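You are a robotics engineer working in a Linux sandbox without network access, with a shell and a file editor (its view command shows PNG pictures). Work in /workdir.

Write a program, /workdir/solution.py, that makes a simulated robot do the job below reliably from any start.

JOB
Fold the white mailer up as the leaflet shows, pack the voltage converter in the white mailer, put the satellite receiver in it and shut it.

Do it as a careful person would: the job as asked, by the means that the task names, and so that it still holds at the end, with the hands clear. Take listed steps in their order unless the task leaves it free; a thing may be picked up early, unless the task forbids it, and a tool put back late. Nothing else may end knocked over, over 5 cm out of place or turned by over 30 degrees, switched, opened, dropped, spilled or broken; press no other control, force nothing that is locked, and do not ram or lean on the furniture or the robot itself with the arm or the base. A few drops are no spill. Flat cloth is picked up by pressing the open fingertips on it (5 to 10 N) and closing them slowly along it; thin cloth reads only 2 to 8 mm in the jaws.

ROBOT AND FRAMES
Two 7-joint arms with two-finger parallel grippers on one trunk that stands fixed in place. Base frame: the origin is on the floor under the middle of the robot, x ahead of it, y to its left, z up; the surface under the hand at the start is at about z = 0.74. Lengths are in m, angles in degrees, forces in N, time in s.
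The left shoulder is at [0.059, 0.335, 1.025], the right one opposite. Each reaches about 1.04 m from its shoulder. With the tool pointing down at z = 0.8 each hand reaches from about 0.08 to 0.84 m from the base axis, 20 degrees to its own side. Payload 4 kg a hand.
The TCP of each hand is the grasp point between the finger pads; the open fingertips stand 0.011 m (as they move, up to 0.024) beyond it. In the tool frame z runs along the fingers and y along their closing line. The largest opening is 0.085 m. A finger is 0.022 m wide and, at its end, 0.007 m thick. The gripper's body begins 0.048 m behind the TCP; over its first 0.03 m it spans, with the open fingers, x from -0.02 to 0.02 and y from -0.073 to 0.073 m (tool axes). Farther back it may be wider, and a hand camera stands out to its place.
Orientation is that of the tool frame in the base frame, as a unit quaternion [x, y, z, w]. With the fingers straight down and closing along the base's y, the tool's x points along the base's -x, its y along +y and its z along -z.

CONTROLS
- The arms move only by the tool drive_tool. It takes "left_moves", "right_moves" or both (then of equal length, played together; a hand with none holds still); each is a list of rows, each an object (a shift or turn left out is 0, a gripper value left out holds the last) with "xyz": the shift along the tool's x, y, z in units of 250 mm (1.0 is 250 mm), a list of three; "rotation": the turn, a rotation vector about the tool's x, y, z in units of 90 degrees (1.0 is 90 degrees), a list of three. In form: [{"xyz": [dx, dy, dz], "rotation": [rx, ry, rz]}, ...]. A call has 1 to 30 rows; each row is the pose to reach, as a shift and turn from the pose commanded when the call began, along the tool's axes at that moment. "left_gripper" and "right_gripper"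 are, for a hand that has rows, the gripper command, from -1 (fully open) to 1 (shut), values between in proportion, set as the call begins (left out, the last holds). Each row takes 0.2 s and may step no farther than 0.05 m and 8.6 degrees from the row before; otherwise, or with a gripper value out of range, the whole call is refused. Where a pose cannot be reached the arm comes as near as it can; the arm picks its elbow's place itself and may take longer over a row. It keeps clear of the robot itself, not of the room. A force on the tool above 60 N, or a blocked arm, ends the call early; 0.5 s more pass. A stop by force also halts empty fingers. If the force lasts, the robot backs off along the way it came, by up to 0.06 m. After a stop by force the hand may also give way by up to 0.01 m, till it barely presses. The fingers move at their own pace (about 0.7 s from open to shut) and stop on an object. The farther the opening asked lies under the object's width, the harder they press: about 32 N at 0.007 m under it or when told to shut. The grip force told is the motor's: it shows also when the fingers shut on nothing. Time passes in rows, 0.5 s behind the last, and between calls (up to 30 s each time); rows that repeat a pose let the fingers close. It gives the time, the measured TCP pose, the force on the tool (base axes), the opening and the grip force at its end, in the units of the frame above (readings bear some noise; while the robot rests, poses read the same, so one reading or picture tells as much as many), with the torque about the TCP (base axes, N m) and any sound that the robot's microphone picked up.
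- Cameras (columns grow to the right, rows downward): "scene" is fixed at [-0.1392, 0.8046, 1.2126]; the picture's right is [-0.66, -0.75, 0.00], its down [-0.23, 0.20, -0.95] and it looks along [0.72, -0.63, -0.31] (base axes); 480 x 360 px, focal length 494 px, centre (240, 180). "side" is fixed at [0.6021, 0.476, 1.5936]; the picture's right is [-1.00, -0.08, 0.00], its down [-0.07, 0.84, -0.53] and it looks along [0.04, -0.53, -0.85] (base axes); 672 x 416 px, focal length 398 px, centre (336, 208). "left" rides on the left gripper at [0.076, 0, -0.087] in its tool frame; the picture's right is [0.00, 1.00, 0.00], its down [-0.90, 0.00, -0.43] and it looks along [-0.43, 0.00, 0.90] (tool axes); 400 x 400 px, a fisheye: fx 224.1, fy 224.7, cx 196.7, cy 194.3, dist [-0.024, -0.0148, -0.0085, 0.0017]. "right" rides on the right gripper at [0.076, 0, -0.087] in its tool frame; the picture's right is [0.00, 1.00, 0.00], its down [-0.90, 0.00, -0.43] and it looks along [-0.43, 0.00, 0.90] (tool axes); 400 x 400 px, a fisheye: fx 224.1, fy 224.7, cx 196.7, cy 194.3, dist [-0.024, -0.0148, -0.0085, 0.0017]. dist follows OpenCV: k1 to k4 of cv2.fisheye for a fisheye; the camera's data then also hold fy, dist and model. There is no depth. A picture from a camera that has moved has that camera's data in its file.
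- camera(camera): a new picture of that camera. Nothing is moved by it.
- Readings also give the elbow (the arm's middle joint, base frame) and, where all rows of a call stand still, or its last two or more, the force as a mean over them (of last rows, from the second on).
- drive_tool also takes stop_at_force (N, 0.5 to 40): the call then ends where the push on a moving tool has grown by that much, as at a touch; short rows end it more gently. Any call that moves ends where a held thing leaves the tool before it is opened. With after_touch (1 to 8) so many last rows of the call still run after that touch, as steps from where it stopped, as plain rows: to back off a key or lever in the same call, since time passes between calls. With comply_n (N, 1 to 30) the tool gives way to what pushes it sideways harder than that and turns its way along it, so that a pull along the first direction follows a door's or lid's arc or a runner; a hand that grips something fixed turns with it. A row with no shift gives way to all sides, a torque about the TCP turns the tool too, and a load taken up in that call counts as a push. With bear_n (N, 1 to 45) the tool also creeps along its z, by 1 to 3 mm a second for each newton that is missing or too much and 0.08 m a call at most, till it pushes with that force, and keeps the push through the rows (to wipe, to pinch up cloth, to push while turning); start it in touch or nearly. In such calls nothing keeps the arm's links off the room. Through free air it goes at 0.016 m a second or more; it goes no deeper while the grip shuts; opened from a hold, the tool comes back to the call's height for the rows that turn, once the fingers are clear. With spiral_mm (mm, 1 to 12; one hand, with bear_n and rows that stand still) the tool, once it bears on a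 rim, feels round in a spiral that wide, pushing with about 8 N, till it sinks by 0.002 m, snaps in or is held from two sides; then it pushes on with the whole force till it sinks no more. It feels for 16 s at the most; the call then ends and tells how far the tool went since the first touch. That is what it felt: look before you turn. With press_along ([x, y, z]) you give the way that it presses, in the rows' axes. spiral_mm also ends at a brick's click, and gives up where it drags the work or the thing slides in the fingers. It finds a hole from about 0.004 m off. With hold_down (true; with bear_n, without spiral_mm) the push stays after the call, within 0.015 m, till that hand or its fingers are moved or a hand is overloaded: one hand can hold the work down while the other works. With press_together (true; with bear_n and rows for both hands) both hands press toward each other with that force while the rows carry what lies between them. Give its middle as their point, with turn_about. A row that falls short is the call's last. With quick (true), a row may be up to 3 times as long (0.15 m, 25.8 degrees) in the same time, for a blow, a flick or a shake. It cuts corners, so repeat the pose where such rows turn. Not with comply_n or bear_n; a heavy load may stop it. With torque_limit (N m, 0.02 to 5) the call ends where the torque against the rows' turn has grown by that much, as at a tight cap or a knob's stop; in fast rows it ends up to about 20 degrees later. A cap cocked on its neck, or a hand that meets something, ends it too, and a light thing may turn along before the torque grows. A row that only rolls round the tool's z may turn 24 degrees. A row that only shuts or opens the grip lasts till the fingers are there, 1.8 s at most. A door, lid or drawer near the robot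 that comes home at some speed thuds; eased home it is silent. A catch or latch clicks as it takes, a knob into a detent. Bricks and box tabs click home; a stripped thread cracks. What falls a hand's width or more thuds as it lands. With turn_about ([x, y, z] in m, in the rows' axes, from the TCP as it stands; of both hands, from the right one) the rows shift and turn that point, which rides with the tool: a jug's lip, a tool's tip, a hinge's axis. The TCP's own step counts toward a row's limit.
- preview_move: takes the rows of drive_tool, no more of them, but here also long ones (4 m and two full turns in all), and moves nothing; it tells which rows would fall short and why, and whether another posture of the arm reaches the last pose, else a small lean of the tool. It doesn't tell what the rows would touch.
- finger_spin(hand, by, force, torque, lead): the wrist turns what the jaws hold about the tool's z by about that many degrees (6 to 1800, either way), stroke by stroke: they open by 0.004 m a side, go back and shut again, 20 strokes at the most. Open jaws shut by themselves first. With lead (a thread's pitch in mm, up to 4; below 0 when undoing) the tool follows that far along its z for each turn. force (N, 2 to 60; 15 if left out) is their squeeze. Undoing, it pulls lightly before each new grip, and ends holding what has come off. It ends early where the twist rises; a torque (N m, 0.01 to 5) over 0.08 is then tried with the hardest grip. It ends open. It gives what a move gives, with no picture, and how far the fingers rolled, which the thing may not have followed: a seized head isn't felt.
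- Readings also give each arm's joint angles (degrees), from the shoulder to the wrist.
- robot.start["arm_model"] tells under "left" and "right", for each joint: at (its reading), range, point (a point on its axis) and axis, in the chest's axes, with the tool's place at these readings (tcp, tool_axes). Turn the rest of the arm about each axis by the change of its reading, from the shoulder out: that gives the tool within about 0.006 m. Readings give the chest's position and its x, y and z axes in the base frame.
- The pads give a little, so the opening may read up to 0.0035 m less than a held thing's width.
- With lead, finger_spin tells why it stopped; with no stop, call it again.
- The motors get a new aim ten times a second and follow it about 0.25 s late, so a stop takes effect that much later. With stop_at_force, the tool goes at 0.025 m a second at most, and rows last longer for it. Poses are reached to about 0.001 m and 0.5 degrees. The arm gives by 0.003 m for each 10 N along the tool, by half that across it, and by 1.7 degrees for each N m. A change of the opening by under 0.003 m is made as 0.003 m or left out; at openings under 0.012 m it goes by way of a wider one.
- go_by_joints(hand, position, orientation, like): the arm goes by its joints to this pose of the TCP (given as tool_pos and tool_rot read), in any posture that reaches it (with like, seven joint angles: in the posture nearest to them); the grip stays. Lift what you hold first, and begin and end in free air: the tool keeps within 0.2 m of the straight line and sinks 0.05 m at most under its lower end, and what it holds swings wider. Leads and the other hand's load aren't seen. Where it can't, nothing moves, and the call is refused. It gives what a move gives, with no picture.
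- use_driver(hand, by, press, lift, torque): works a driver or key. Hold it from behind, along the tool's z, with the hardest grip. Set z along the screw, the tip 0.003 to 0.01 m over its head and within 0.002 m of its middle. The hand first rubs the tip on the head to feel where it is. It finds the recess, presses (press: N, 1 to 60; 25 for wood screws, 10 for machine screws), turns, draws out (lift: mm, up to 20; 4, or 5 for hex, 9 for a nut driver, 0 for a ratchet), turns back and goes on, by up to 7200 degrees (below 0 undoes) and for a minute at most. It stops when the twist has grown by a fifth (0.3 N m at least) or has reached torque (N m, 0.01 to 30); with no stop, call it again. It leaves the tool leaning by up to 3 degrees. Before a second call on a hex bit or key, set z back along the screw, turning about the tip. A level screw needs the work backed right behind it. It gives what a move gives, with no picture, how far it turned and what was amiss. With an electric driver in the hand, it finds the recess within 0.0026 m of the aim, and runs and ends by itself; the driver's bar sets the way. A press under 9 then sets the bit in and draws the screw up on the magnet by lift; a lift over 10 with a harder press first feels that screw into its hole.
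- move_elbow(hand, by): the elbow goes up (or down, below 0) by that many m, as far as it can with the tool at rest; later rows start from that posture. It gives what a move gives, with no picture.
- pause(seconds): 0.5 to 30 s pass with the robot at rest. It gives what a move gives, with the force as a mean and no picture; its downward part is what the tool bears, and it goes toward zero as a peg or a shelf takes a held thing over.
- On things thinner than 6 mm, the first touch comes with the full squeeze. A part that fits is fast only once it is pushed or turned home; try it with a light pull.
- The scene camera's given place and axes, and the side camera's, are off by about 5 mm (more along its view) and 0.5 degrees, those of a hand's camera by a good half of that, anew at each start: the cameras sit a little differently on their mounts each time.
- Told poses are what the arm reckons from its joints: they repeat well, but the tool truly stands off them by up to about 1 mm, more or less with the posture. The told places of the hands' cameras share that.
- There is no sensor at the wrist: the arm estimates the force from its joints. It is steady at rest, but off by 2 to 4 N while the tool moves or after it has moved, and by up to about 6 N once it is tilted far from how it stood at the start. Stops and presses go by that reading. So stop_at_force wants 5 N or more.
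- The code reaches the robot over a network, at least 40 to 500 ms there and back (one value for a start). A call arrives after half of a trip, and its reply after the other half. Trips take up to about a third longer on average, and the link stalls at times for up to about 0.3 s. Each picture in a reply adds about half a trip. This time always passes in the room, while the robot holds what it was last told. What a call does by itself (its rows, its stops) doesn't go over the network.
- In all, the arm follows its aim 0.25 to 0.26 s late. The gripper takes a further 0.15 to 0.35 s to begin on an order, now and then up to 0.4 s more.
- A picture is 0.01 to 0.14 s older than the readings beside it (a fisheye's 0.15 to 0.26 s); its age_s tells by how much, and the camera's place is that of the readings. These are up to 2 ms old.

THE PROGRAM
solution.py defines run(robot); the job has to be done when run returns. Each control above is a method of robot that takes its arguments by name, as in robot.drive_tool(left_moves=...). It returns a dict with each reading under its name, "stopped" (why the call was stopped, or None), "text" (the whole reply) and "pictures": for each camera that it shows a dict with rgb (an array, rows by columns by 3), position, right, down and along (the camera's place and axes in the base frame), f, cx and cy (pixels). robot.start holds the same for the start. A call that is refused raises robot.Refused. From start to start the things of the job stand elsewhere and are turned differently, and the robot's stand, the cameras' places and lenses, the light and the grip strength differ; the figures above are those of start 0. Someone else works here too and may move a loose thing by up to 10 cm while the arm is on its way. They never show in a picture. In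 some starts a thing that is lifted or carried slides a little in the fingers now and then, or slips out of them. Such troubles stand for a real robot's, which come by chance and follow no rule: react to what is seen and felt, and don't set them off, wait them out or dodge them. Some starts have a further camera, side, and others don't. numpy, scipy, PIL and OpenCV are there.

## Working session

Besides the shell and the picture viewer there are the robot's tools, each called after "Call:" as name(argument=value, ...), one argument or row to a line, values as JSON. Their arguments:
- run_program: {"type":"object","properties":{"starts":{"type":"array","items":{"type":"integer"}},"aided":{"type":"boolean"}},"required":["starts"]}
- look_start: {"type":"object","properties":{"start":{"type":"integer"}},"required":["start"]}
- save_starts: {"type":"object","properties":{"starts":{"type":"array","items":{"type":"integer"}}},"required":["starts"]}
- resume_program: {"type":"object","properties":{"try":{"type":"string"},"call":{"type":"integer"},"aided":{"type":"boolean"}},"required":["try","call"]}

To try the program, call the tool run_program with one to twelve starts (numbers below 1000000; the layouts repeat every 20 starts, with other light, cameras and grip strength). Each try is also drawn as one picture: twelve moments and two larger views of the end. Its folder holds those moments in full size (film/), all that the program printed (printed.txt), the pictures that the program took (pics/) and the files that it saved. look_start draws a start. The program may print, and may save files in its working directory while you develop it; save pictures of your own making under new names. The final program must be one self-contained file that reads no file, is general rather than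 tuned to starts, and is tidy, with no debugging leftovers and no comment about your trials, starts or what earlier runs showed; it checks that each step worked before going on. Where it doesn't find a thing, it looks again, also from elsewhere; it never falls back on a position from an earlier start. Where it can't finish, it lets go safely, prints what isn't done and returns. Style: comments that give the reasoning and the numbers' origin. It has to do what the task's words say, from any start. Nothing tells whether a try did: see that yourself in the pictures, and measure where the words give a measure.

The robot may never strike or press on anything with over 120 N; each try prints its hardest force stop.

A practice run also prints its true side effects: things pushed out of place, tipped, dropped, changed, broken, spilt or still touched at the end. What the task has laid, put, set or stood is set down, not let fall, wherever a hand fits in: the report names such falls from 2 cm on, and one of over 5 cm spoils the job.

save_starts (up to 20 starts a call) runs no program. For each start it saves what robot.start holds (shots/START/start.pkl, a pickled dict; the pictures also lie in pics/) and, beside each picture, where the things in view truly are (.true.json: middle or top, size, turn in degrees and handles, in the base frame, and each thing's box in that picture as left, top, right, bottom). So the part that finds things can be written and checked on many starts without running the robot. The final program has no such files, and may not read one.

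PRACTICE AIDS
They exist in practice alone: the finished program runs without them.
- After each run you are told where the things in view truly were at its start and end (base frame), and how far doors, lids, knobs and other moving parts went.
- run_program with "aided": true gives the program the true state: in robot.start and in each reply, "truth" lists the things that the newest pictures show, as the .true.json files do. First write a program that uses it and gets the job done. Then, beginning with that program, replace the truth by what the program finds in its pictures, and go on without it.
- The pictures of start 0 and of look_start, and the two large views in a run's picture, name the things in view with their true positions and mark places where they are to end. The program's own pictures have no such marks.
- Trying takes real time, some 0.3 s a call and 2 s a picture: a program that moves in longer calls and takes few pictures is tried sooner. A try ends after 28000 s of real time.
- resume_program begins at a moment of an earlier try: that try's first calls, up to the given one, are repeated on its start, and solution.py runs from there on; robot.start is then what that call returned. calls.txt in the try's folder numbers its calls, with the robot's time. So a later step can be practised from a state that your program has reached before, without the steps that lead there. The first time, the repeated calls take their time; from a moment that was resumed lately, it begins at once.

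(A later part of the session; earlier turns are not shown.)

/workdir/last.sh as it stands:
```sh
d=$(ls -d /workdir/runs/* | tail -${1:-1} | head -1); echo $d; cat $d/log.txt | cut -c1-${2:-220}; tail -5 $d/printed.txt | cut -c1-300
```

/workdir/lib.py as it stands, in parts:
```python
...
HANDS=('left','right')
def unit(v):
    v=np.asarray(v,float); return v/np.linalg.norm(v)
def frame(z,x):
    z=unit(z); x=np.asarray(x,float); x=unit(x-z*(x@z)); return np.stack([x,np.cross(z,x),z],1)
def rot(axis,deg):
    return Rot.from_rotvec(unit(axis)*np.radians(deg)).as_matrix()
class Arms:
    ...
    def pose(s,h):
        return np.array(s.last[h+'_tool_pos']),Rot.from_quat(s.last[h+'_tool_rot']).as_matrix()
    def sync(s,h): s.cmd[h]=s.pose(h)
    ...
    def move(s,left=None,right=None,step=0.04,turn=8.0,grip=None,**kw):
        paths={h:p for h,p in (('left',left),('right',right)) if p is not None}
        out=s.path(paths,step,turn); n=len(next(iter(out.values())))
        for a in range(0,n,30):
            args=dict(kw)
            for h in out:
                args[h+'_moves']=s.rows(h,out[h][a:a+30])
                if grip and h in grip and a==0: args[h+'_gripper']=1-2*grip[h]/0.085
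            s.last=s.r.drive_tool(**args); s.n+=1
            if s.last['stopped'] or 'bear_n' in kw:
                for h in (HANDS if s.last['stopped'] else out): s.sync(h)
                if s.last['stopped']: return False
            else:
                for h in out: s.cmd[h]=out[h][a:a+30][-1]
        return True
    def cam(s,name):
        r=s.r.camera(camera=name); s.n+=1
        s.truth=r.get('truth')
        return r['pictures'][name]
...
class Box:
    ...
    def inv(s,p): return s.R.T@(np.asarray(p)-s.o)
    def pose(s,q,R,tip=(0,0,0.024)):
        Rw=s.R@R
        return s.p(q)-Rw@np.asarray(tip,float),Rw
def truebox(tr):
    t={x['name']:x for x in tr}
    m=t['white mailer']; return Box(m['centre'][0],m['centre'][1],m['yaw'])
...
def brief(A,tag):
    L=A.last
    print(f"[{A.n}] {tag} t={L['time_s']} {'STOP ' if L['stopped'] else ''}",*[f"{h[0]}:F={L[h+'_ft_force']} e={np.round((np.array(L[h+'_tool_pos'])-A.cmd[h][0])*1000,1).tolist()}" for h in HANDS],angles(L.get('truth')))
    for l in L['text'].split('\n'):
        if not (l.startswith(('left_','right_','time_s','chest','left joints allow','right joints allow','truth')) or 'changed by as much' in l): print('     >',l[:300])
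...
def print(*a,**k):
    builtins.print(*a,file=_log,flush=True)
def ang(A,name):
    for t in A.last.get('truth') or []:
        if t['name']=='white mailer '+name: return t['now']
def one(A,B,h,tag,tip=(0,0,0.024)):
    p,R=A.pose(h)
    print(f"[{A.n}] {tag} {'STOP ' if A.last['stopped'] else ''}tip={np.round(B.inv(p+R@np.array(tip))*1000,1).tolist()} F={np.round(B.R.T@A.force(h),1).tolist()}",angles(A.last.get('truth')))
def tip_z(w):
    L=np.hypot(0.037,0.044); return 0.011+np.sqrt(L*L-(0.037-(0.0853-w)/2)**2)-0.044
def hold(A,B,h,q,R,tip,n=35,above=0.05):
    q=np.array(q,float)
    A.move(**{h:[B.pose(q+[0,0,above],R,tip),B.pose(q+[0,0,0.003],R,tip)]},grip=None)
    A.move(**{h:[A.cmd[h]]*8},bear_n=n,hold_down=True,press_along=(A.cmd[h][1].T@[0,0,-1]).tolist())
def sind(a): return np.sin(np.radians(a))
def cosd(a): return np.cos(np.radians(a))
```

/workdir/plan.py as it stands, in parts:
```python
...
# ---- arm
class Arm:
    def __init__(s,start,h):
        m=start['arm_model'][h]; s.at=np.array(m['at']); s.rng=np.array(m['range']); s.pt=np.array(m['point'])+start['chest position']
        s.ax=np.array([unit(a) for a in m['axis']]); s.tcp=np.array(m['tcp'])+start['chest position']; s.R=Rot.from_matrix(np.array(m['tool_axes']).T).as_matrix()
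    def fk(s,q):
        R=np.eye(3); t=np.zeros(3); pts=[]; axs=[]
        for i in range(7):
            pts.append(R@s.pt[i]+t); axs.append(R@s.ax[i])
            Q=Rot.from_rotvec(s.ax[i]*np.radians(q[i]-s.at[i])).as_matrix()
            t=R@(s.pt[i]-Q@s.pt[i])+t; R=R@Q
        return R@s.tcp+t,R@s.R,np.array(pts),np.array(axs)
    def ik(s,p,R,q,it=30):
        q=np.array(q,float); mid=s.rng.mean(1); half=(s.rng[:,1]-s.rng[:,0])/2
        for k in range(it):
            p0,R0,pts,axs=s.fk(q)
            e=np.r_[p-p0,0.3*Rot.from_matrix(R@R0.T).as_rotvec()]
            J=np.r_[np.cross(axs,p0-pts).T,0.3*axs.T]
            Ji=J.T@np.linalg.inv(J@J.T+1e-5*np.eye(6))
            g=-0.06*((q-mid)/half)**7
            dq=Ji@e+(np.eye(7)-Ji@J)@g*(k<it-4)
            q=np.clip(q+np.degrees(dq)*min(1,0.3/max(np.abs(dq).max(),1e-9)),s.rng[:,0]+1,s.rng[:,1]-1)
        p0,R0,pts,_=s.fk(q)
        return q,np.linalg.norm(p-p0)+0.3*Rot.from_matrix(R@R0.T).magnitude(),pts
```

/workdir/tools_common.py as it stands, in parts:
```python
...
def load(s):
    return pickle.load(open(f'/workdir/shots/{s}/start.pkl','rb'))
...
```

```bash
cd /workdir; ./last.sh
```

```text
/workdir/runs/018_start6
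[1] above t=5.1  l:F=[-0.2, 1.6, 1.7] e=[0.2, -0.0, 0.0] r:F=[1.1, 2.5, -1.0] e=[-0.2, -0.3, -0.1] M[0.382, 0.066, 0.741] -80.0 tilt0
[3] hold t=8.4  l:F=[-0.1, 1.8, 1.6] e=[-0.3, -0.0, 0.3] r:F=[-6.0, -7.8, 45.9] e=[0.0, 0.0, 0.0] M[0.382, 0.066, 0.741] -80.0 tilt0
[4] push (0.085, 3, 0, -0.0015, 0.006) e=-0.1145 w=0.0856 tip=[-28.0, -114.0, 0.1] F=[0.0, -9.7, 6.2] M[0.382, 0.066, 0.741] -80.0 tilt0
[5]    rise tip=[-29.1, -112.1, 10.7] F=[-1.8, -9.6, -0.9] M[0.383, 0.067, 0.741] -80.0 tilt0 FW=9.9
[7] push (0.085, 3, 8, -0.0015, 0.006) e=-0.1133 w=0.0856 tip=[-39.3, -113.3, 0.0] F=[-2.1, -8.0, 11.8] M[0.383, 0.067, 0.741] -80.0 tilt0
[8]    rise tip=[-39.5, -111.7, 11.3] F=[0.2, -8.7, 0.5] M[0.383, 0.067, 0.741] -80.0 tilt0 FW=10.6
[10] push (0.085, 8, 0, -0.001, 0.006) e=-0.1133 w=0.0856 tip=[-27.6, -112.8, 0.5] F=[-1.0, -7.8, 5.1] M[0.383, 0.067, 0.741] -80.0 tilt0
[11]    rise tip=[-27.9, -111.9, 10.9] F=[0.5, -8.4, -0.1] M[0.383, 0.067, 0.741] -80.0 tilt0 FW=9.7
[13] push (0.085, 3, 2, -0.0015, 0.009) e=-0.1133 w=0.0856 tip=[-38.9, -112.7, -0.3] F=[0.4, -13.2, 6.6] M[0.383, 0.067, 0.741] -80.0 tilt0
[14]    rise tip=[-39.1, -104.0, 12.2] F=[-1.3, 1.7, 0.9] M[0.384, 0.068, 0.741] -81.0 tilt0
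[16] push (0.03, 7, 0, -0.001, 0.006) e=-0.1117 w=0.0313 tip=[-27.9, -110.7, 0.6] F=[-0.8, -7.7, 5.6] M[0.384, 0.068, 0.741] -81.0 tilt0
[17]    rise tip=[-27.9, -109.4, 11.3] F=[0.8, -7.5, -1.1] M[0.385, 0.068, 0.741] -81.0 tilt0 FW=10.1
[19] push (0.03, 7, 8, -0.001, 0.006) e=-0.1107 w=0.0313 tip=[-39.2, -110.2, 0.7] F=[-1.7, -8.4, 12.8] M[0.385, 0.068, 0.741] -81.0 tilt0
[20]    rise tip=[-39.4, -109.0, 10.7] F=[1.3, -7.2, 0.2] M[0.385, 0.068, 0.741] -81.0 tilt0 FW=9.6
[22] push (0.03, 7, 8, -0.001, 0.008) e=-0.1107 w=0.0316 tip=[-39.7, -110.8, 0.3] F=[1.6, -10.1, 17.5] M[0.385, 0.068, 0.741] -81.0 tilt0
[23]    rise tip=[-39.9, -108.8, 9.5] F=[1.3, -10.1, -0.7] M[0.385, 0.068, 0.741] -81.0 tilt0 FW=8.6
[24] rise 60 tip=[-40.0, -83.8, 49.6] F=[-2.2, -11.3, 9.4] M[0.385, 0.069, 0.741] -81.0 tilt0 FW=53.8
[25] 80 tip=[-39.9, -68.9, 57.3] F=[-4.6, -12.7, 28.7] M[0.385, 0.069, 0.741] -81.0 tilt0 FW=69.6
[26] fold 90 tip=[-39.3, -56.0, 59.0] F=[-5.0, -5.7, 20.4] M[0.385, 0.069, 0.741] -81.0 tilt0 FW=85.4
[27] back tip=[-38.7, -92.3, 28.9] F=[-0.4, -0.1, 2.4] M[0.385, 0.069, 0.741] -81.0 tilt0 FW=44.8
[29] fold 120 tip=[-38.4, -27.0, 47.0] F=[0.7, -3.0, 2.8] M[0.385, 0.069, 0.741] -81.0 tilt0 FW=116.6
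[30] back tip=[-39.0, -92.2, 29.5] F=[-0.9, 0.6, 0.7] M[0.385, 0.069, 0.741] -81.0 tilt0 FW=57.9
[32] fold 140 tip=[-38.6, -13.3, 36.2] F=[-0.0, -4.3, 5.2] M[0.385, 0.069, 0.741] -81.0 tilt0 FW=136.2 LFE=-2.5 RFE=-2.5
[33] back tip=[-39.3, -91.8, 28.7] F=[-0.6, -0.1, 2.5] M[0.385, 0.069, 0.741] -81.0 tilt0 FW=66.6 LFE=-1.1 RFE=-1.1
[35] fold 155 tip=[-38.7, -8.4, 29.8] F=[-2.0, -6.8, 17.8] M[0.385, 0.069, 0.741] -81.0 tilt0 FW=144.8 LFE=-19.7 RFE=-19.7
[36] back tip=[-39.6, -91.6, 28.6] F=[-0.3, 0.5, 1.8] M[0.385, 0.069, 0.741] -81.0 tilt0 FW=65.9 LFE=-8.7 RFE=-8.7
[38] fold 165 tip=[-38.2, -7.5, 24.3] F=[-2.9, -10.1, 24.5] M[0.385, 0.069, 0.741] -81.0 tilt0 FW=151.4 LFE=-40.3 RFE=-40.3
[39] back tip=[-38.4, -86.2, 31.5] F=[0.0, 7.6, 8.2] M[0.385, 0.069, 0.741] -81.0 tilt0 FW=78.0 LFE=-30.0 RFE=-30.0
[41] fold 175 tip=[-38.9, -6.6, 15.2] F=[-1.3, -12.3, 26.1] M[0.385, 0.069, 0.741] -81.0 tilt0 FW=161.6 LFE=-78.7 RFE=-78.7
[42] back tip=[-38.4, -85.4, 33.3] F=[0.6, 10.4, 10.0] M[0.385, 0.069, 0.741] -81.0 tilt0 FW=80.0 LFE=-37.8 RFE=-37.8
[45] inside STOP tip=[-39.9, -98.3, 63.0] F=[-0.1, 0.2, 1.6] M[0.384, 0.069, 0.741] -81.0 tilt0 FW=85.6 LFE=-36.6 RFE=-36.5
[46] rev 60 tip=[-39.8, -66.9, 46.4] F=[-0.2, 0.3, 1.4] M[0.385, 0.07, 0.741] -81.0 tilt0 FW=87.4 LFE=-36.6 RFE=-36.5
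[47] back tip=[-39.0, -24.8, 48.3] F=[-1.2, 0.4, 1.0] M[0.387, 0.071, 0.741] -82.0 tilt0 FW=116.1 LFE=-36.6 RFE=-36.5
[48] rev 30 tip=[-38.5, -87.5, 29.9] F=[-0.2, 3.5, 4.5] M[0.382, 0.071, 0.742] -81.0 tilt0 FW=78.3 LFE=-30.3 RFE=-33.6
[49] back tip=[-38.4, -25.3, 48.7] F=[-0.0, -1.9, 0.7] M[0.385, 0.072, 0.742] -82.0 tilt0 FW=116.5 LFE=-30.3 RFE=-33.5
[50] rev 5 tip=[-38.0, -97.5, 10.5] F=[0.4, 4.6, 6.1] M[0.37, 0.072, 0.741] -81.0 tilt0 FW=72.2 LFE=-18.4 RFE=-18.5
[51] back tip=[-39.2, -25.3, 49.0] F=[-0.9, -0.7, 0.7] M[0.372, 0.073, 0.742] -82.0 tilt1 BW=0.6 FW=127.6 LFE=-28.6 RFE=-28.6
```

```bash
cd /workdir; cat >> lib.py <<'E'
def roll(A,**turns):
    n=int(np.ceil(max(abs(t) for t in turns.values())/23))
    args={h+'_moves':[{'rotation':[0,0,t*k/n/90]} for k in range(1,n+1)] for h,t in turns.items()}
    A.last=A.r.drive_tool(**args); A.n+=1
    for h,t in turns.items(): A.cmd[h]=(A.cmd[h][0],A.cmd[h][1]@rot([0,0,1],t))
E
cat > exp.py <<'E'
def run(robot):
    A=Arms(robot); B=truebox(robot.start['truth'])
    H=rot([0,1,0],35)@frame([0,0,-1],[0,1,0]); ht=(0,0.0075,0.024)
    Y=frame([0,0,-1],[-1,0,0]); u=-0.03; L=0.0605; e=-0.1145; w=.085; push=0.0055
    R=rot([1,0,0],3)@rot([0,1,0],-5)@Y; tip=(0.0,-w/2,tip_z(w))
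    A.move(left=[B.pose([-0.15,-0.05,0.2],frame([0,0,-1],[0,-1,0]))],right=[B.pose([0.15,0,0.2],frame([0,0,-1],[0,-1,0]))],grip={'right':0})
    roll(A,left=-270,right=180); brief(A,'rolled'); print(A.last['left_joint angles'],A.last['right_joint angles'])
    A.move(left=[B.pose([u,e-0.006,0.03],R,tip)],right=[B.pose([0.02,0.03,0.03],H,ht)]); brief(A,'above')
    hold(A,B,'right',[0.02,0.03,0.003],H,ht,n=45,above=0.015); brief(A,'hold')
    z=-0.0002
    def T(v,z): return B.pose([u,v,z],R,tip)
    A.move(left=[T(e-0.006,0.008),T(e-0.005,0.003),T(e-0.005,z),T(e-0.005,z)]+[T(e+x,z) for x in list(np.arange(-0.003,push,0.002))+[push]]); one(A,B,'left','push',tip)
    def lift(b,h=0.0): return T(e+push*cosd(b)+L-L*cosd(b),0.001+(L-push*0.5)*sind(b)-h)
    A.move(left=[lift(b) for b in list(np.arange(1,13,1))+list(range(14,41,2))]); one(A,B,'left','rise',tip)
    if ang(A,'front wall')<20: return
    A.move(left=[lift(30),lift(20),T(e-0.008,0.02),T(e-0.008,0.004)],step=0.01); one(A,B,'left','off',tip)
    hv=e+L+0.001; h=0.012
    def arc(a,r=L-h): return T(hv-r*cosd(a)-0.0015*sind(a),0.0025+r*sind(a)-0.0015*cosd(a))
    def fw(a): return lift(a,h) if a<90 else arc(a)
    def fold(a0,amax):
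        A.move(left=[fw(a) for a in list(range(a0,amax,6))+[amax]],step=0.008); one(A,B,'left',f'fold {amax}',tip)
        A.move(left=[fw(a) for a in range(amax,40,-15)]+[T(e-0.005,0.025)],step=0.015); one(A,B,'left','   free',tip)
    def rev(a,r=0.05): return T(hv-r*cosd(a)+0.0015*sind(a)-w,0.0015+r*sind(a)+0.0015*cosd(a)-0.003)
    def unfold(a0,amin):
        A.move(left=[rev(a) for a in list(range(a0,amin,-10))+[amin]],step=0.01); one(A,B,'left',f'rev {amin}',tip)
        A.move(left=[rev(a) for a in range(amin,a0,15)]+[rev(a0)],step=0.015); one(A,B,'left','   free',tip)
    fold(18,90); fold(42,90); fold(42,120)
    unfold(80,35); unfold(80,5)
    A.move(left=[T(e-0.008,0.03),T(e-0.008,0.004)],step=0.01)
    fold(18,90)
    fold(42,135); fold(60,168)
    A.last=robot.pause(seconds=5); one(A,B,'left','pause',tip)
    A.cam('scene')
E
cat lib.py exp.py > solution.py
```

```text
(no output)
```

Call:
run_program(
  starts=[11],
  aided=true,
)

```text
start 11: the program crashed; ended at 18 s after 7 calls; force stops 0; side effects: pine bench is still touched; picture: runs/019_start11/film.png
truly, at the start (base frame, m): white mailer middle [0.379, 0.042, 0.741], turned -94.0 degrees; voltage converter middle [0.43, -0.269, 0.761], turned -129.0 degrees; white mailer inside top [0.383, 0.041, 0.743], turned -94.0 degrees; satellite receiver middle [0.503, -0.328, 0.761], turned -129.0 degrees; white mailer back wall middle [0.463, 0.036, 0.741], turned to -0.0 degrees (shut 90.0, open 0.0); white mailer left back ear middle [0.469, 0.15, 0.741], turned to 0.0 degrees (shut 90.0, open 0.0); white mailer lid middle [0.546, 0.031, 0.741], turned to -0.0 degrees (shut 90.0, open 0.0); small work board middle [0.467, -0.298, 0.746], turned -129.0 degrees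; white mailer left lid wing middle [0.553, 0.135, 0.741], turned to 0.0 degrees (shut 90.0, open 0.0); white mailer left outer wall middle [0.387, 0.165, 0.741], turned to -0.0 degrees (shut 90.0, open 0.0); white mailer right back ear middle [0.454, -0.077, 0.741], turned to 0.0 degrees (shut 90.0, open 0.0); white mailer left wall top middle [0.389, 0.199, 0.741], turned to 0.0 degrees (shut 90.0, open 0.0); white mailer right lid wing middle [0.539, -0.074, 0.741], turned to 0.0 degrees (shut 90.0, open 0.0); white mailer front wall middle [0.295, 0.047, 0.741], turned to 0.0 degrees (shut 90.0, open 0.0); white mailer right outer wall middle [0.371, -0.082, 0.741], turned to -0.0 degrees (shut 90.0, open 0.0); white mailer tuck flap middle [0.625, 0.025, 0.741], turned to -0.0 degrees (shut 90.0, open 0.0)
truly, at the end (base frame, m): white mailer middle [0.379, 0.042, 0.741], turned -94.0 degrees; voltage converter middle [0.43, -0.269, 0.761], turned -129.0 degrees; white mailer inside top [0.383, 0.041, 0.743], turned -94.0 degrees; satellite receiver middle [0.503, -0.328, 0.761], turned -129.0 degrees; white mailer left inner wall middle [0.391, 0.232, 0.741], turned to 0.0 degrees (shut 90.0, open 0.0); white mailer right inner wall middle [0.366, -0.149, 0.741], turned to 0.0 degrees (shut 90.0, open 0.0); white mailer left wall top middle [0.389, 0.199, 0.741], turned to 0.0 degrees (shut 90.0, open 0.0); white mailer right wall top middle [0.368, -0.116, 0.741], turned to 0.0 degrees (shut 90.0, open 0.0); white mailer right front ear middle [0.288, -0.066, 0.741], turned to -0.0 degrees (shut 90.0, open 0.0); white mailer left outer wall middle [0.387, 0.165, 0.741], turned to -0.0 degrees (shut 90.0, open 0.0); white mailer right outer wall middle [0.371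, -0.082, 0.741], turned to -0.0 degrees (shut 90.0, open 0.0); white mailer left back ear middle [0.469, 0.15, 0.741], turned to 0.0 degrees (shut 90.0, open 0.0); white mailer left front ear middle [0.303, 0.161, 0.741], turned to -0.0 degrees (shut 90.0, open 0.0); white mailer right back ear middle [0.454, -0.077, 0.741], turned to 0.0 degrees (shut 90.0, open 0.0); small work board middle [0.467, -0.298, 0.746], turned -129.0 degrees; white mailer left lid wing middle [0.553, 0.135, 0.741], turned to 0.0 degrees (shut 90.0, open 0.0)
truly, parts that move: white mailer back wall turns from 90 (shut) to 0 (open) degrees: -0 at the start, -0 to -0 on the way, -0 at the end; white mailer left back ear turns from 90 (shut) to 0 (open) degrees: 0 at the start, 0 to 0 on the way, 0 at the end; white mailer lid turns from 90 (shut) to 0 (open) degrees: -0 at the start, -0 to -0 on the way, -0 at the end; white mailer left lid wing turns from 90 (shut) to 0 (open) degrees: 0 at the start, 0 to 0 on the way, 0 at the end; white mailer left outer wall turns from 90 (shut) to 0 (open) degrees: -0 at the start, -0 to -0 on the way, -0 at the end; white mailer right back ear turns from 90 (shut) to 0 (open) degrees: 0 at the start, 0 to 0 on the way, 0 at the end; white mailer left wall top turns from 90 (shut) to 0 (open) degrees: 0 at the start, 0 to 0 on the way, 0 at the end; white mailer right lid wing turns from 90 (shut) to 0 (open) degrees: 0 at the start, 0 to 0 on the way, 0 at the end
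Traceback (most recent call last):
  File "solution.py", line 120, in run
    if ang(A,'front wall')<20: return
       ^^^^^^^^^^^^^^^^^^^^^^
TypeError: '<' not supported between instances of 'NoneType' and 'int'
```

```bash
cd /workdir; ./last.sh
```

```text
/workdir/runs/019_start11
[2] rolled t=4.4  l:F=[0.7, -0.1, -0.5] e=[0.3, -0.0, 0.2] r:F=[-0.1, -0.2, 1.4] e=[0.6, -0.4, -0.2] M[0.379, 0.042, 0.741] -94.0 tilt0
     > right hand out of reach, approached as far as the arm can: row 3 (row 3: joint 6, 7 at its end (1 is at the shoulder); short by 0.0 m and 15.0 degrees)
[44.1, 6.1, 20.6, 116.8, -2.6, 57.6, 94.4] [79.8, 74.4, 125.8, 106.8, -61.8, 117.3, -175.5]
[3] above t=6.3  l:F=[0.9, -0.3, 1.3] e=[115.8, 210.5, -0.8] r:F=[0.5, -1.4, 0.5] e=[-132.7, -204.4, -0.6] M[0.379, 0.042, 0.741] -94.0 tilt0
[5] hold t=9.4  l:F=[0.8, -0.6, 1.4] e=[115.0, 210.5, -0.2] r:F=[-5.0, -5.1, 43.9] e=[0.0, 0.0, 0.0] M[0.379, 0.042, 0.741] -94.0 tilt0
[6] push tip=[-238.1, 51.3, 0.7] F=[1.0, 1.6, 2.5] M[0.379, 0.042, 0.741] -94.0 tilt0
[7] rise tip=[-243.3, 38.5, 38.9] F=[0.8, 0.9, -1.1] M[0.379, 0.042, 0.741] -94.0 tilt0
  File "solution.py", line 120, in run
    if ang(A,'front wall')<20: return
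       ^^^^^^^^^^^^^^^^^^^^^^
TypeError: '<' not supported between instances of 'NoneType' and 'int'
```

```bash
cd /workdir; python3 -c "
from tools_common import *
from scipy.spatial.transform import Rotation as Rot
for i in range(20):
    s=load(i); print(i,s['left_tool_pos'],np.round(s['left_joint angles']).astype(int).tolist(),s['right_tool_pos'],np.round(s['right_joint angles']).astype(int).tolist(),s['right_tool_rot'],s['chest position'][2],s['arm_model']['left']['point'][0])
print(load(11)['text'])
"; cat runs/019_start11/calls.txt | cut -c1-300
```

```text
0 [0.5118, 0.1818, 0.9946] [-11, 33, -49, 83, 25, 76, 140] [0.5062, -0.1975, 0.9865] [-14, 33, -50, 86, 26, 74, 141] [0.0, 1.0, 0.0, 0.0] 1.0249 [0.06, 0.33, -0.1284]
1 [0.4481, 0.1058, 1.0705] [14, 21, -23, 78, 8, 83, 143] [0.4628, -0.2847, 1.0725] [-35, 23, -61, 85, 20, 84, 154] [0.0, 1.0, 0.0, 0.0] 1.0247 [0.06, 0.33, -0.1284]
2 [0.4583, 0.04, 0.9779] [26, 29, -16, 82, 8, 70, 137] [0.4698, -0.4637, 1.0265] [18, 23, 52, 90, -18, 76, -143] [0.0, 1.0, 0.0, 0.0] 1.0248 [0.06, 0.33, -0.1284]
3 [0.4577, 0.0387, 0.9964] [24, 29, -20, 79, 10, 73, 136] [0.4735, -0.3678, 1.0695] [37, 20, 61, 87, -18, 83, -156] [0.0, 1.0, 0.001, 0.001] 1.025 [0.06, 0.33, -0.1284]
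4 [0.4523, 0.0871, 1.0453] [17, 23, -22, 80, 9, 79, 141] [0.4587, -0.2915, 1.0261] [-35, 23, -58, 93, 20, 75, 154] [0.0, 1.0, 0.0, 0.0] 1.0249 [0.06, 0.33, -0.1284]
5 [0.5042, 0.2027, 0.9763] [-14, 32, -48, 88, 24, 71, 143] [0.4555, -0.2968, 1.0345] [-37, 22, -58, 92, 20, 76, 155] [0.001, 1.0, 0.0, 0.0] 1.0249 [0.06, 0.33, -0.1284]
6 [0.3741, 0.0355, 1.0343] [38, 18, -6, 87, 2, 75, 135] [0.5507, -0.3188, 0.9887] [-26, 35, -46, 80, 25, 76, 158] [0.001, 1.0, 0.0, 0.001] 1.0247 [0.06, 0.33, -0.1284]
7 [0.5129, 0.1791, 0.9995] [-6, 30, -40, 82, 20, 75, 145] [0.4898, -0.2351, 1.0016] [-25, 32, -60, 89, 28, 76, 142] [0.001, 1.0, -0.001, 0.001] 1.0248 [0.06, 0.33, -0.1284]
8 [0.4349, 0.1498, 1.0814] [0, 18, -36, 82, 10, 83, 144] [0.4562, -0.2946, 1.0505] [-37, 22, -60, 90, 19, 79, 156] [-0.001, 1.0, 0.0, -0.001] 1.0246 [0.06, 0.33, -0.1284]
9 [0.5175, 0.1658, 1.0047] [-5, 32, -42, 79, 21, 77, 143] [0.4911, -0.2332, 0.9922] [-24, 32, -59, 90, 28, 74, 141] [0.0, 1.0, 0.0, 0.0] 1.0247 [0.06, 0.33, -0.1284]
10 [0.5071, 0.194, 1.0441] [-6, 26, -37, 78, 16, 80, 150] [0.5004, -0.211, 1.0135] [-18, 31, -54, 84, 26, 78, 142] [-0.001, 1.0, 0.0, 0.0] 1.0249 [0.06, 0.33, -0.1284]
11 [0.4556, 0.0605, 0.9886] [20, 28, -22, 83, 11, 71, 137] [0.5159, -0.3599, 1.0075] [34, 30, 60, 88, -26, 78, -151] [-0.001, 1.0, 0.0, 0.0] 1.0246 [0.06, 0.33, -0.1284]
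12 [0.4441, 0.1209, 1.0486] [7, 21, -31, 84, 11, 79, 141] [0.4418, -0.3169, 1.0775] [123, -29, 92, 91, 29, 88, 148] [0.0, 1.0, 0.0, 0.001] 1.0248 [0.06, 0.33, -0.1284]
13 [0.5284, 0.1253, 0.9898] [6, 33, -30, 76, 16, 75, 144] [0.542, -0.315, 0.9892] [-32, 40, -62, 82, 35, 79, 149] [-0.001, 1.0, 0.0, 0.001] 1.0248 [0.06, 0.33, -0.1284]
14 [0.4533, 0.0764, 1.0818] [22, 23, -17, 72, 7, 86, 142] [0.4785, -0.4304, 0.9967] [20, 23, 48, 94, -18, 71, -148] [0.0, 1.0, 0.0, 0.0] 1.0249 [0.06, 0.33, -0.1284]
15 [0.4527, 0.0812, 1.0646] [19, 23, -20, 76, 8, 83, 141] [0.4767, -0.2612, 1.0757] [-30, 26, -61, 82, 22, 86, 150] [0.0, 1.0, 0.0, 0.001] 1.0248 [0.06, 0.33, -0.1284]
16 [0.5025, 0.2054, 1.0284] [-9, 26, -38, 82, 16, 78, 150] [0.4613, -0.2871, 1.0477] [-35, 23, -59, 89, 20, 79, 154] [0.0, 1.0, 0.0, 0.0] 1.0247 [0.06, 0.33, -0.1284]
17 [0.4533, 0.0772, 1.0348] [20, 24, -20, 80, 8, 78, 140] [0.489, -0.2363, 1.043] [-27, 31, -65, 84, 29, 83, 142] [-0.003, 1.0, -0.001, 0.002] 1.025 [0.06, 0.33, -0.1284]
18 [0.4538, 0.0693, 1.0277] [6, 30, -46, 79, 21, 80, 128] [0.4691, -0.2764, 1.0657] [-39, 33, -79, 85, 33, 88, 140] [0.002, 1.0, -0.001, 0.002] 1.0248 [0.06, 0.33, -0.1284]
19 [0.5349, 0.0962, 0.9935] [11, 35, -28, 71, 16, 77, 142] [0.548, -0.3619, 0.9748] [34, 41, 71, 85, -39, 81, -142] [-0.001, 1.0, 0.0, 0.0] 1.025 [0.06, 0.33, -0.1284]
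time_s: 0.0
left_tool_pos: [0.4556, 0.0605, 0.9886]
left_tool_rot: [-0.001, 1.0, 0.0, 0.0]
left_ft_force: [-0.1, 0.1, 0.0]
left_ft_torque: [-0.01, -0.01, 0.0]
left_grip_width: 0.0851
left_grasp_force: 0.0
left_joint angles: [20.0, 27.7, -22.2, 83.2, 10.7, 71.2, 136.6]
left_elbow: [0.244, 0.2701, 1.398]
right_tool_pos: [0.5159, -0.3599, 1.0075]
right_tool_rot: [-0.001, 1.0, 0.0, 0.0]
right_ft_force: [0.0, 0.0, 0.0]
right_ft_torque: [0.0, 0.0, 0.01]
right_grip_width: 0.0851
right_grasp_force: 0.1
right_joint angles: [33.7, 30.0, 60.1, 87.5, -26.3, 77.7, -151.2]
right_elbow: [0.2439, -0.2178, 1.386]
chest position: [-0.0001, -0.0002, 1.0246]
chest axes: [[1.0, 0.0004, 0.0], [-0.0004, 1.0, 0.0], [0.0, 0.0, 1.0]]
1 2.5 s drive_tool
2 4.4 s drive_tool
3 6.3 s drive_tool
4 7.2 s drive_tool
5 9.4 s drive_tool
6 12.0 s drive_tool
7 17.8 s drive_tool
```

View /workdir/runs/019_start11/film.png

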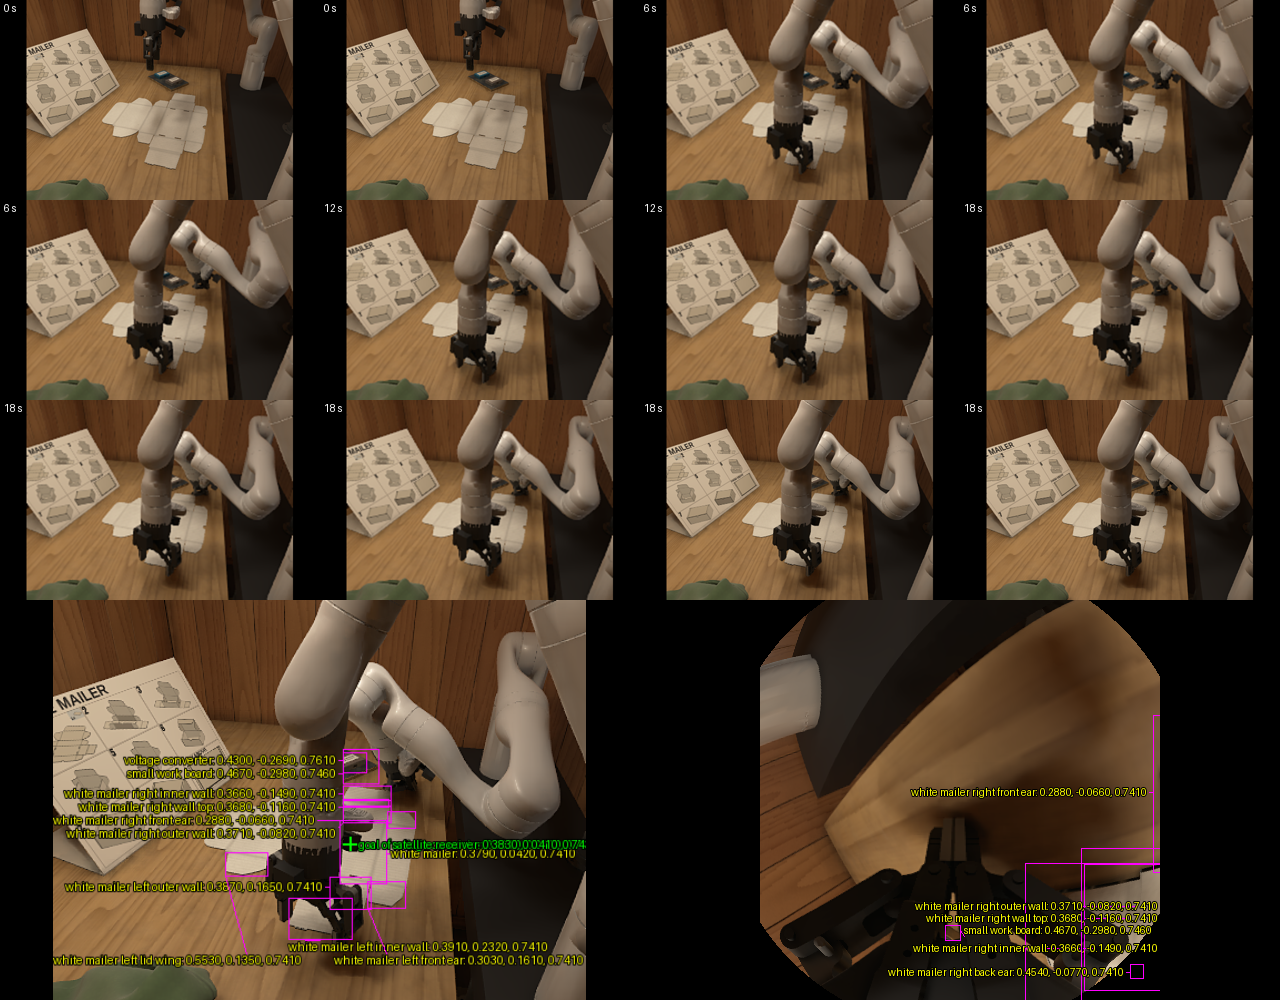

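```bash
cd /workdir; python3 - <<'E'
s=open('lib.py').read()
s=s.replace("""            s.last=s.r.drive_tool(**args); s.n+=1
""","""            s.last=s.r.drive_tool(**args); s.n+=1
            if 'out of reach' in s.last['text'] or 'short by' in s.last['text']:
                brief(s,'SHORT'); print(s.last['left_joint angles'],s.last['right_joint angles']); raise SystemExit
""")
s+='''
class Arm:
    def __init__(s,start,h):
        m=start['arm_model'][h]; s.at=np.array(m['at']); s.rng=np.array(m['range']); s.pt=np.array(m['point'])+start['chest position']
        s.ax=np.array([unit(a) for a in m['axis']]); s.tcp=np.array(m['tcp'])+start['chest position']; s.R=Rot.from_matrix(np.array(m['tool_axes']).T).as_matrix()
    def fk(s,q):
        R=np.eye(3); t=np.zeros(3); pts=[]; axs=[]
        for i in range(7):
            pts.append(R@s.pt[i]+t); axs.append(R@s.ax[i])
            Q=Rot.from_rotvec(s.ax[i]*np.radians(q[i]-s.at[i])).as_matrix()
            t=R@(s.pt[i]-Q@s.pt[i])+t; R=R@Q
        return R@s.tcp+t,R@s.R,np.array(pts),np.array(axs)
    def posture(s,p,R):
        q=np.array([0,35,-25,90,15,65,0.]); nom=q.copy()
        for k in range(25):
            p0,R0,pts,axs=s.fk(q)
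            z=np.cross(R0[:,2],R[:,2]); J=np.r_[np.cross(axs,p0-pts).T,0.3*(np.eye(3)-np.outer(R0[:,2],R0[:,2]))@axs.T][:,:6]
            Ji=J.T@np.linalg.inv(J@J.T+1e-4*np.eye(6))
            g=np.zeros(6); g[2]=np.radians(nom[2]-q[2])
            dq=Ji@np.r_[p-p0,0.3*z]+(np.eye(6)-Ji@J)@g*(k<20)
            q[:6]+=np.degrees(dq)*min(1,0.4/max(np.abs(dq).max(),1e-9))
        p0,R0,pts,axs=s.fk(q)
        q[6]=np.degrees(Rot.from_matrix(R@R0.T).as_rotvec()@axs[6])
        if q[6]<-168: q[6]+=360
        return q
def goto(A,h,pose):
    q=Arm(A.r.start,h).posture(*pose)
    A.last=A.r.go_by_joints(hand=h,position=pose[0].tolist(),orientation=Rot.from_matrix(pose[1]).as_quat().tolist(),like=np.clip(q,-172,172).tolist()); A.n+=1
    A.sync(h); print('goto',h,np.round(q).tolist(),A.last[h+'_joint angles'],A.last['time_s'],np.round((A.cmd[h][0]-pose[0])*1000,1))
'''
open('lib.py','w').write(s)
s=open('exp.py').read()
a=s.index("    A.move(left=[B.pose([-0.15"); b=s.index("    A.move(left=[B.pose([u,e-0.006,0.03]")
s=s[:a]+"""    goto(A,'left',B.pose([-0.1,-0.1,0.15],R,tip)); goto(A,'right',B.pose([0.1,0.03,0.12],H,ht))
"""+s[b:].replace("right=[B.pose([0.02,0.03,0.03],H,ht)])","right=[B.pose([0.02,0.03,0.03],H,ht)],grip={'right':0})")
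open('exp.py','w').write(s)
E
cat lib.py exp.py > solution.py; python3 -c "
from lib import *
import sys,time
from tools_common import load
for i in (11,12,6):
  s=load(i)
  for h in HANDS:
    a=Arm(s,h); t=time.time(); q=a.posture(np.array([0.4,0,0.8]),frame([0,0,-1],[-1,0,0])); sys.stdout.write(str((np.round(q),a.fk(q)[0],time.time()-t))+'\n')
"
```

```text
(array([ 28.,  43., -25.,  99.,  25.,  44., 115.]), array([ 0.3999, -0.    ,  0.8   ]), 0.00513768196105957)
(array([ 28.,  43., -25.,  99.,  25.,  44., 115.]), array([ 0.4   , -0.0001,  0.8   ]), 0.004629850387573242)
(array([ 28.,  43., -25.,  99.,  25.,  44., 115.]), array([0.4, 0. , 0.8]), 0.00462031364440918)
(array([ 28.,  43., -25.,  99.,  25.,  44., 115.]), array([0.4, 0. , 0.8]), 0.0043468475341796875)
(array([ 28.,  43., -25.,  99.,  25.,  44., 115.]), array([ 0.4   , -0.0001,  0.8   ]), 0.0044634342193603516)
(array([ 28.,  43., -25.,  99.,  25.,  44., 115.]), array([0.4   , 0.0001, 0.8   ]), 0.004414558410644531)
```

Call:
run_program(
  starts=[11],
  aided=true,
)

```text
start 11: the program ran to its end; ended at 36 s after 7 calls; force stops 0; side effects: pm box is still touched; picture: runs/020_start11/film.png
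truly, at the start (base frame, m): white mailer middle [0.379, 0.042, 0.741], turned -94.0 degrees; voltage converter middle [0.43, -0.269, 0.761], turned -129.0 degrees; white mailer inside top [0.383, 0.041, 0.743], turned -94.0 degrees; satellite receiver middle [0.503, -0.328, 0.761], turned -129.0 degrees; white mailer back wall middle [0.463, 0.036, 0.741], turned to -0.0 degrees (shut 90.0, open 0.0); white mailer left back ear middle [0.469, 0.15, 0.741], turned to 0.0 degrees (shut 90.0, open 0.0); white mailer lid middle [0.546, 0.031, 0.741], turned to -0.0 degrees (shut 90.0, open 0.0); small work board middle [0.467, -0.298, 0.746], turned -129.0 degrees; white mailer left lid wing middle [0.553, 0.135, 0.741], turned to 0.0 degrees (shut 90.0, open 0.0); white mailer left outer wall middle [0.387, 0.165, 0.741], turned to -0.0 degrees (shut 90.0, open 0.0); white mailer right back ear middle [0.454, -0.077, 0.741], turned to 0.0 degrees (shut 90.0, open 0.0); white mailer left wall top middle [0.389, 0.199, 0.741], turned to 0.0 degrees (shut 90.0, open 0.0); white mailer right lid wing middle [0.539, -0.074, 0.741], turned to 0.0 degrees (shut 90.0, open 0.0); white mailer front wall middle [0.295, 0.047, 0.741], turned to 0.0 degrees (shut 90.0, open 0.0); white mailer right outer wall middle [0.371, -0.082, 0.741], turned to -0.0 degrees (shut 90.0, open 0.0); white mailer tuck flap middle [0.625, 0.025, 0.741], turned to -0.0 degrees (shut 90.0, open 0.0)
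truly, at the end (base frame, m): white mailer middle [0.379, 0.042, 0.741], turned -94.0 degrees; voltage converter middle [0.43, -0.269, 0.761], turned -129.0 degrees; white mailer inside top [0.383, 0.042, 0.743], turned -94.0 degrees; satellite receiver middle [0.503, -0.328, 0.761], turned -129.0 degrees; white mailer front wall middle [0.295, 0.048, 0.742], turned to 0.0 degrees (shut 90.0, open 0.0); white mailer back wall middle [0.464, 0.036, 0.742], turned to 0.0 degrees (shut 90.0, open 0.0); white mailer left front ear middle [0.304, 0.161, 0.742], turned to 0.0 degrees (shut 90.0, open 0.0); white mailer right outer wall middle [0.371, -0.082, 0.742], turned to 0.0 degrees (shut 90.0, open 0.0); white mailer right back ear middle [0.454, -0.077, 0.742], turned to 0.0 degrees (shut 90.0, open 0.0); white mailer left outer wall middle [0.388, 0.166, 0.742], turned to 0.0 degrees (shut 90.0, open 0.0); white mailer right wall top middle [0.369, -0.115, 0.742], turned to 0.0 degrees (shut 90.0, open 0.0); white mailer lid middle [0.546, 0.031, 0.742], turned to -0.0 degrees (shut 90.0, open 0.0); white mailer right front ear middle [0.289, -0.066, 0.742], turned to -0.0 degrees (shut 90.0, open 0.0); white mailer left wall top middle [0.39, 0.2, 0.742], turned to -0.0 degrees (shut 90.0, open 0.0); white mailer left back ear middle [0.47, 0.15, 0.742], turned to 0.0 degrees (shut 90.0, open 0.0); white mailer right lid wing middle [0.54, -0.073, 0.742], turned to 0.0 degrees (shut 90.0, open 0.0)
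truly, parts that move: white mailer back wall turns from 90 (shut) to 0 (open) degrees: -0 at the start, -0 to -0 on the way, 0 at the end; white mailer left back ear turns from 90 (shut) to 0 (open) degrees: 0 at the start, 0 to 0 on the way, 0 at the end; white mailer lid turns from 90 (shut) to 0 (open) degrees: -0 at the start, -0 to -0 on the way, -0 at the end; white mailer left lid wing turns from 90 (shut) to 0 (open) degrees: 0 at the start, 0 to 0 on the way, 0 at the end; white mailer left outer wall turns from 90 (shut) to 0 (open) degrees: -0 at the start, -0 to -0 on the way, 0 at the end; white mailer right back ear turns from 90 (shut) to 0 (open) degrees: 0 at the start, 0 to 0 on the way, 0 at the end; white mailer left wall top turns from 90 (shut) to 0 (open) degrees: 0 at the start, 0 to 0 on the way, -0 at the end; white mailer right lid wing turns from 90 (shut) to 0 (open) degrees: 0 at the start, 0 to 0 on the way, 0 at the end
```

```bash
cd /workdir; ./last.sh
```

```text
/workdir/runs/020_start11
goto left [10.0, 13.0, -25.0, 125.0, 4.0, 39.0, -123.0] [12.7, 12.3, -21.8, 124.6, 3.0, 38.9, -122.1] 13.7 [0.4 0.3 0.3]
goto right [-4.0, 28.0, -25.0, 123.0, -51.0, 28.0, 25.0] [-4.0, 27.4, -24.2, 123.5, -52.5, 27.9, 25.7] 23.3 [-0.   0.3 -0.2]
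[3] above t=24.9  l:F=[0.6, 0.7, 0.5] e=[-1.2, -0.9, -0.2] r:F=[-0.8, -1.4, -0.3] e=[-0.5, -0.2, 0.2] M[0.379, 0.042, 0.741] -94.0 tilt0
[5] hold t=28.0  l:F=[0.7, 0.8, 0.5] e=[-1.4, -0.8, 0.3] r:F=[-4.2, -9.7, 43.9] e=[0.0, 0.0, 0.0] M[0.379, 0.042, 0.741] -94.0 tilt0
[6] push tip=[-29.4, -114.8, 0.7] F=[1.3, -6.5, 3.0] M[0.379, 0.042, 0.741] -94.0 tilt0
[7] rise tip=[-29.2, -97.0, 38.7] F=[-0.4, 0.2, 0.9] M[0.379, 0.042, 0.741] -94.0 tilt0
```

```bash
cd /workdir; cat >> lib.py <<'E'
def swing_twist(A,h,pose):
    p0,R0=A.cmd[h]; p1,R1=pose
    ax=np.cross(R0[:,2],R1[:,2]); n=np.linalg.norm(ax)
    sw=ax/max(n,1e-9)*np.arctan2(n,R0[:,2]@R1[:,2])
    D=(Rot.from_rotvec(sw).as_matrix()@R0).T@R1; tw=np.degrees(np.arctan2(D[1,0],D[0,0]))
    want=(Arm(A.r.start,h).posture(p1,R1)[6]-A.last[h+'_joint angles'][6])*(1 if h=='left' else -1)
    tw+=360*np.round((want-tw)/360)
    return sw,tw
def travel(A,grip=None,**goal):
    st={h:swing_twist(A,h,g) for h,g in goal.items()}
    n=int(np.ceil(max(max(np.linalg.norm(goal[h][0]-A.cmd[h][0])/0.045,np.hypot(np.degrees(np.linalg.norm(sw)),tw)/16) for h,(sw,tw) in st.items())+1e-6))
    paths={h:[(A.cmd[h][0]+(goal[h][0]-A.cmd[h][0])*k/n,Rot.from_rotvec(sw*k/n).as_matrix()@A.cmd[h][1]@rot([0,0,1],tw*k/n)) for k in range(1,n+1)] for h,(sw,tw) in st.items()}
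    A.move(**paths,step=0.14,turn=25,quick=True,grip=grip)
    print('travel',{h:round(t) for h,(s,t) in st.items()},A.last['time_s'],[np.round(A.last[h+'_joint angles']).tolist() for h in goal])
def normal(A):
    for h in HANDS:
        q=A.last[h+'_joint angles']
        if q[2]>10 or q[1]<0:
            goto(A,h,(np.array([0.45,0.25 if h=='left' else -0.25,1.0]),frame([0,0,-1],[1,0,0]) if q[6]<0 else A.cmd[h][1]))
def tipat(A,B,h,tip):
    p,R=A.pose(h); return B.inv(p+R@np.array(tip))
E
cat > exp.py <<'E'
def run(robot):
    A=Arms(robot); B=truebox(robot.start['truth']); normal(A)
    H=rot([0,1,0],35)@frame([0,0,-1],[0,1,0]); ht=(0,0.0075,0.024)
    Y=frame([0,0,-1],[-1,0,0]); u=-0.028; L=0.0605; e=-0.1145; w=.085; push=0.0055
    R=rot([1,0,0],3)@Y; tip=(0.0,-w/2,tip_z(w))
    travel(A,left=B.pose([-0.12,-0.1,0.15],R,tip),right=B.pose([0.12,0.03,0.12],H,ht),grip={'right':0})
    A.move(left=[B.pose([u,e-0.006,0.03],R,tip)],right=[B.pose([0.03,0.03,0.03],H,ht)]); brief(A,'above')
    hold(A,B,'right',[0.03,0.03,0.003],H,ht,n=45,above=0.015); brief(A,'hold')
    z=-0.0012
    def T(v,z): return B.pose([u,v,z],R,tip)
    def lift(b,h=0.0): return T(e+push*cosd(b)+L-L*cosd(b),(L-push*0.5)*sind(b)-h)
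    for k in range(3):
        A.move(left=[T(e-0.006,0.008),T(e-0.005,0.003),T(e-0.005,z),T(e-0.005,z)]+[T(e+x,z) for x in list(np.arange(-0.003,push,0.002))+[push]]); one(A,B,'left','push',tip)
        A.move(left=[lift(b) for b in list(np.arange(1,13,1))]); one(A,B,'left','rise',tip)
        if ang(A,'front wall')>5: break
    else: return
    A.move(left=[lift(b) for b in list(range(14,41,2))]); one(A,B,'left','rise',tip)
    A.move(left=[lift(30),lift(20),T(e-0.008,0.02),T(e-0.008,0.004)],step=0.01); one(A,B,'left','off',tip)
    hv=e+L+0.001; h=0.012
    def arc(a,r=L-h): return T(hv-r*cosd(a)-0.0015*sind(a),0.0025+r*sind(a)-0.0015*cosd(a))
    def fw(a): return lift(a,h) if a<90 else arc(a)
    def fold(a0,amax):
        A.move(left=[fw(a) for a in list(range(a0,amax,6))+[amax]],step=0.008); one(A,B,'left',f'fold {amax}',tip)
        A.move(left=[fw(a) for a in range(amax,40,-15)]+[T(e-0.005,0.025)],step=0.015); one(A,B,'left','   free',tip)
    def rev(a,r=0.05): return T(hv-r*cosd(a)+0.0015*sind(a)-w,0.0015+r*sind(a)+0.0015*cosd(a)-0.003)
    def unfold(a0,amin):
        A.move(left=[rev(a) for a in list(range(a0,amin,-10))+[amin]],step=0.01); one(A,B,'left',f'rev {amin}',tip)
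        A.move(left=[rev(a) for a in range(amin,a0,15)]+[rev(a0)],step=0.015); one(A,B,'left','   free',tip)
    fold(18,90); fold(42,90); fold(42,120)
    unfold(80,35); unfold(80,5)
    A.move(left=[T(e-0.008,0.03),T(e-0.008,0.004)],step=0.01)
    fold(18,90)
    fold(42,135); fold(60,172)
    A.last=robot.pause(seconds=5); one(A,B,'left','pause',tip)
    A.cam('scene')
E
cat lib.py exp.py > solution.py
```

```text
(no output)
```

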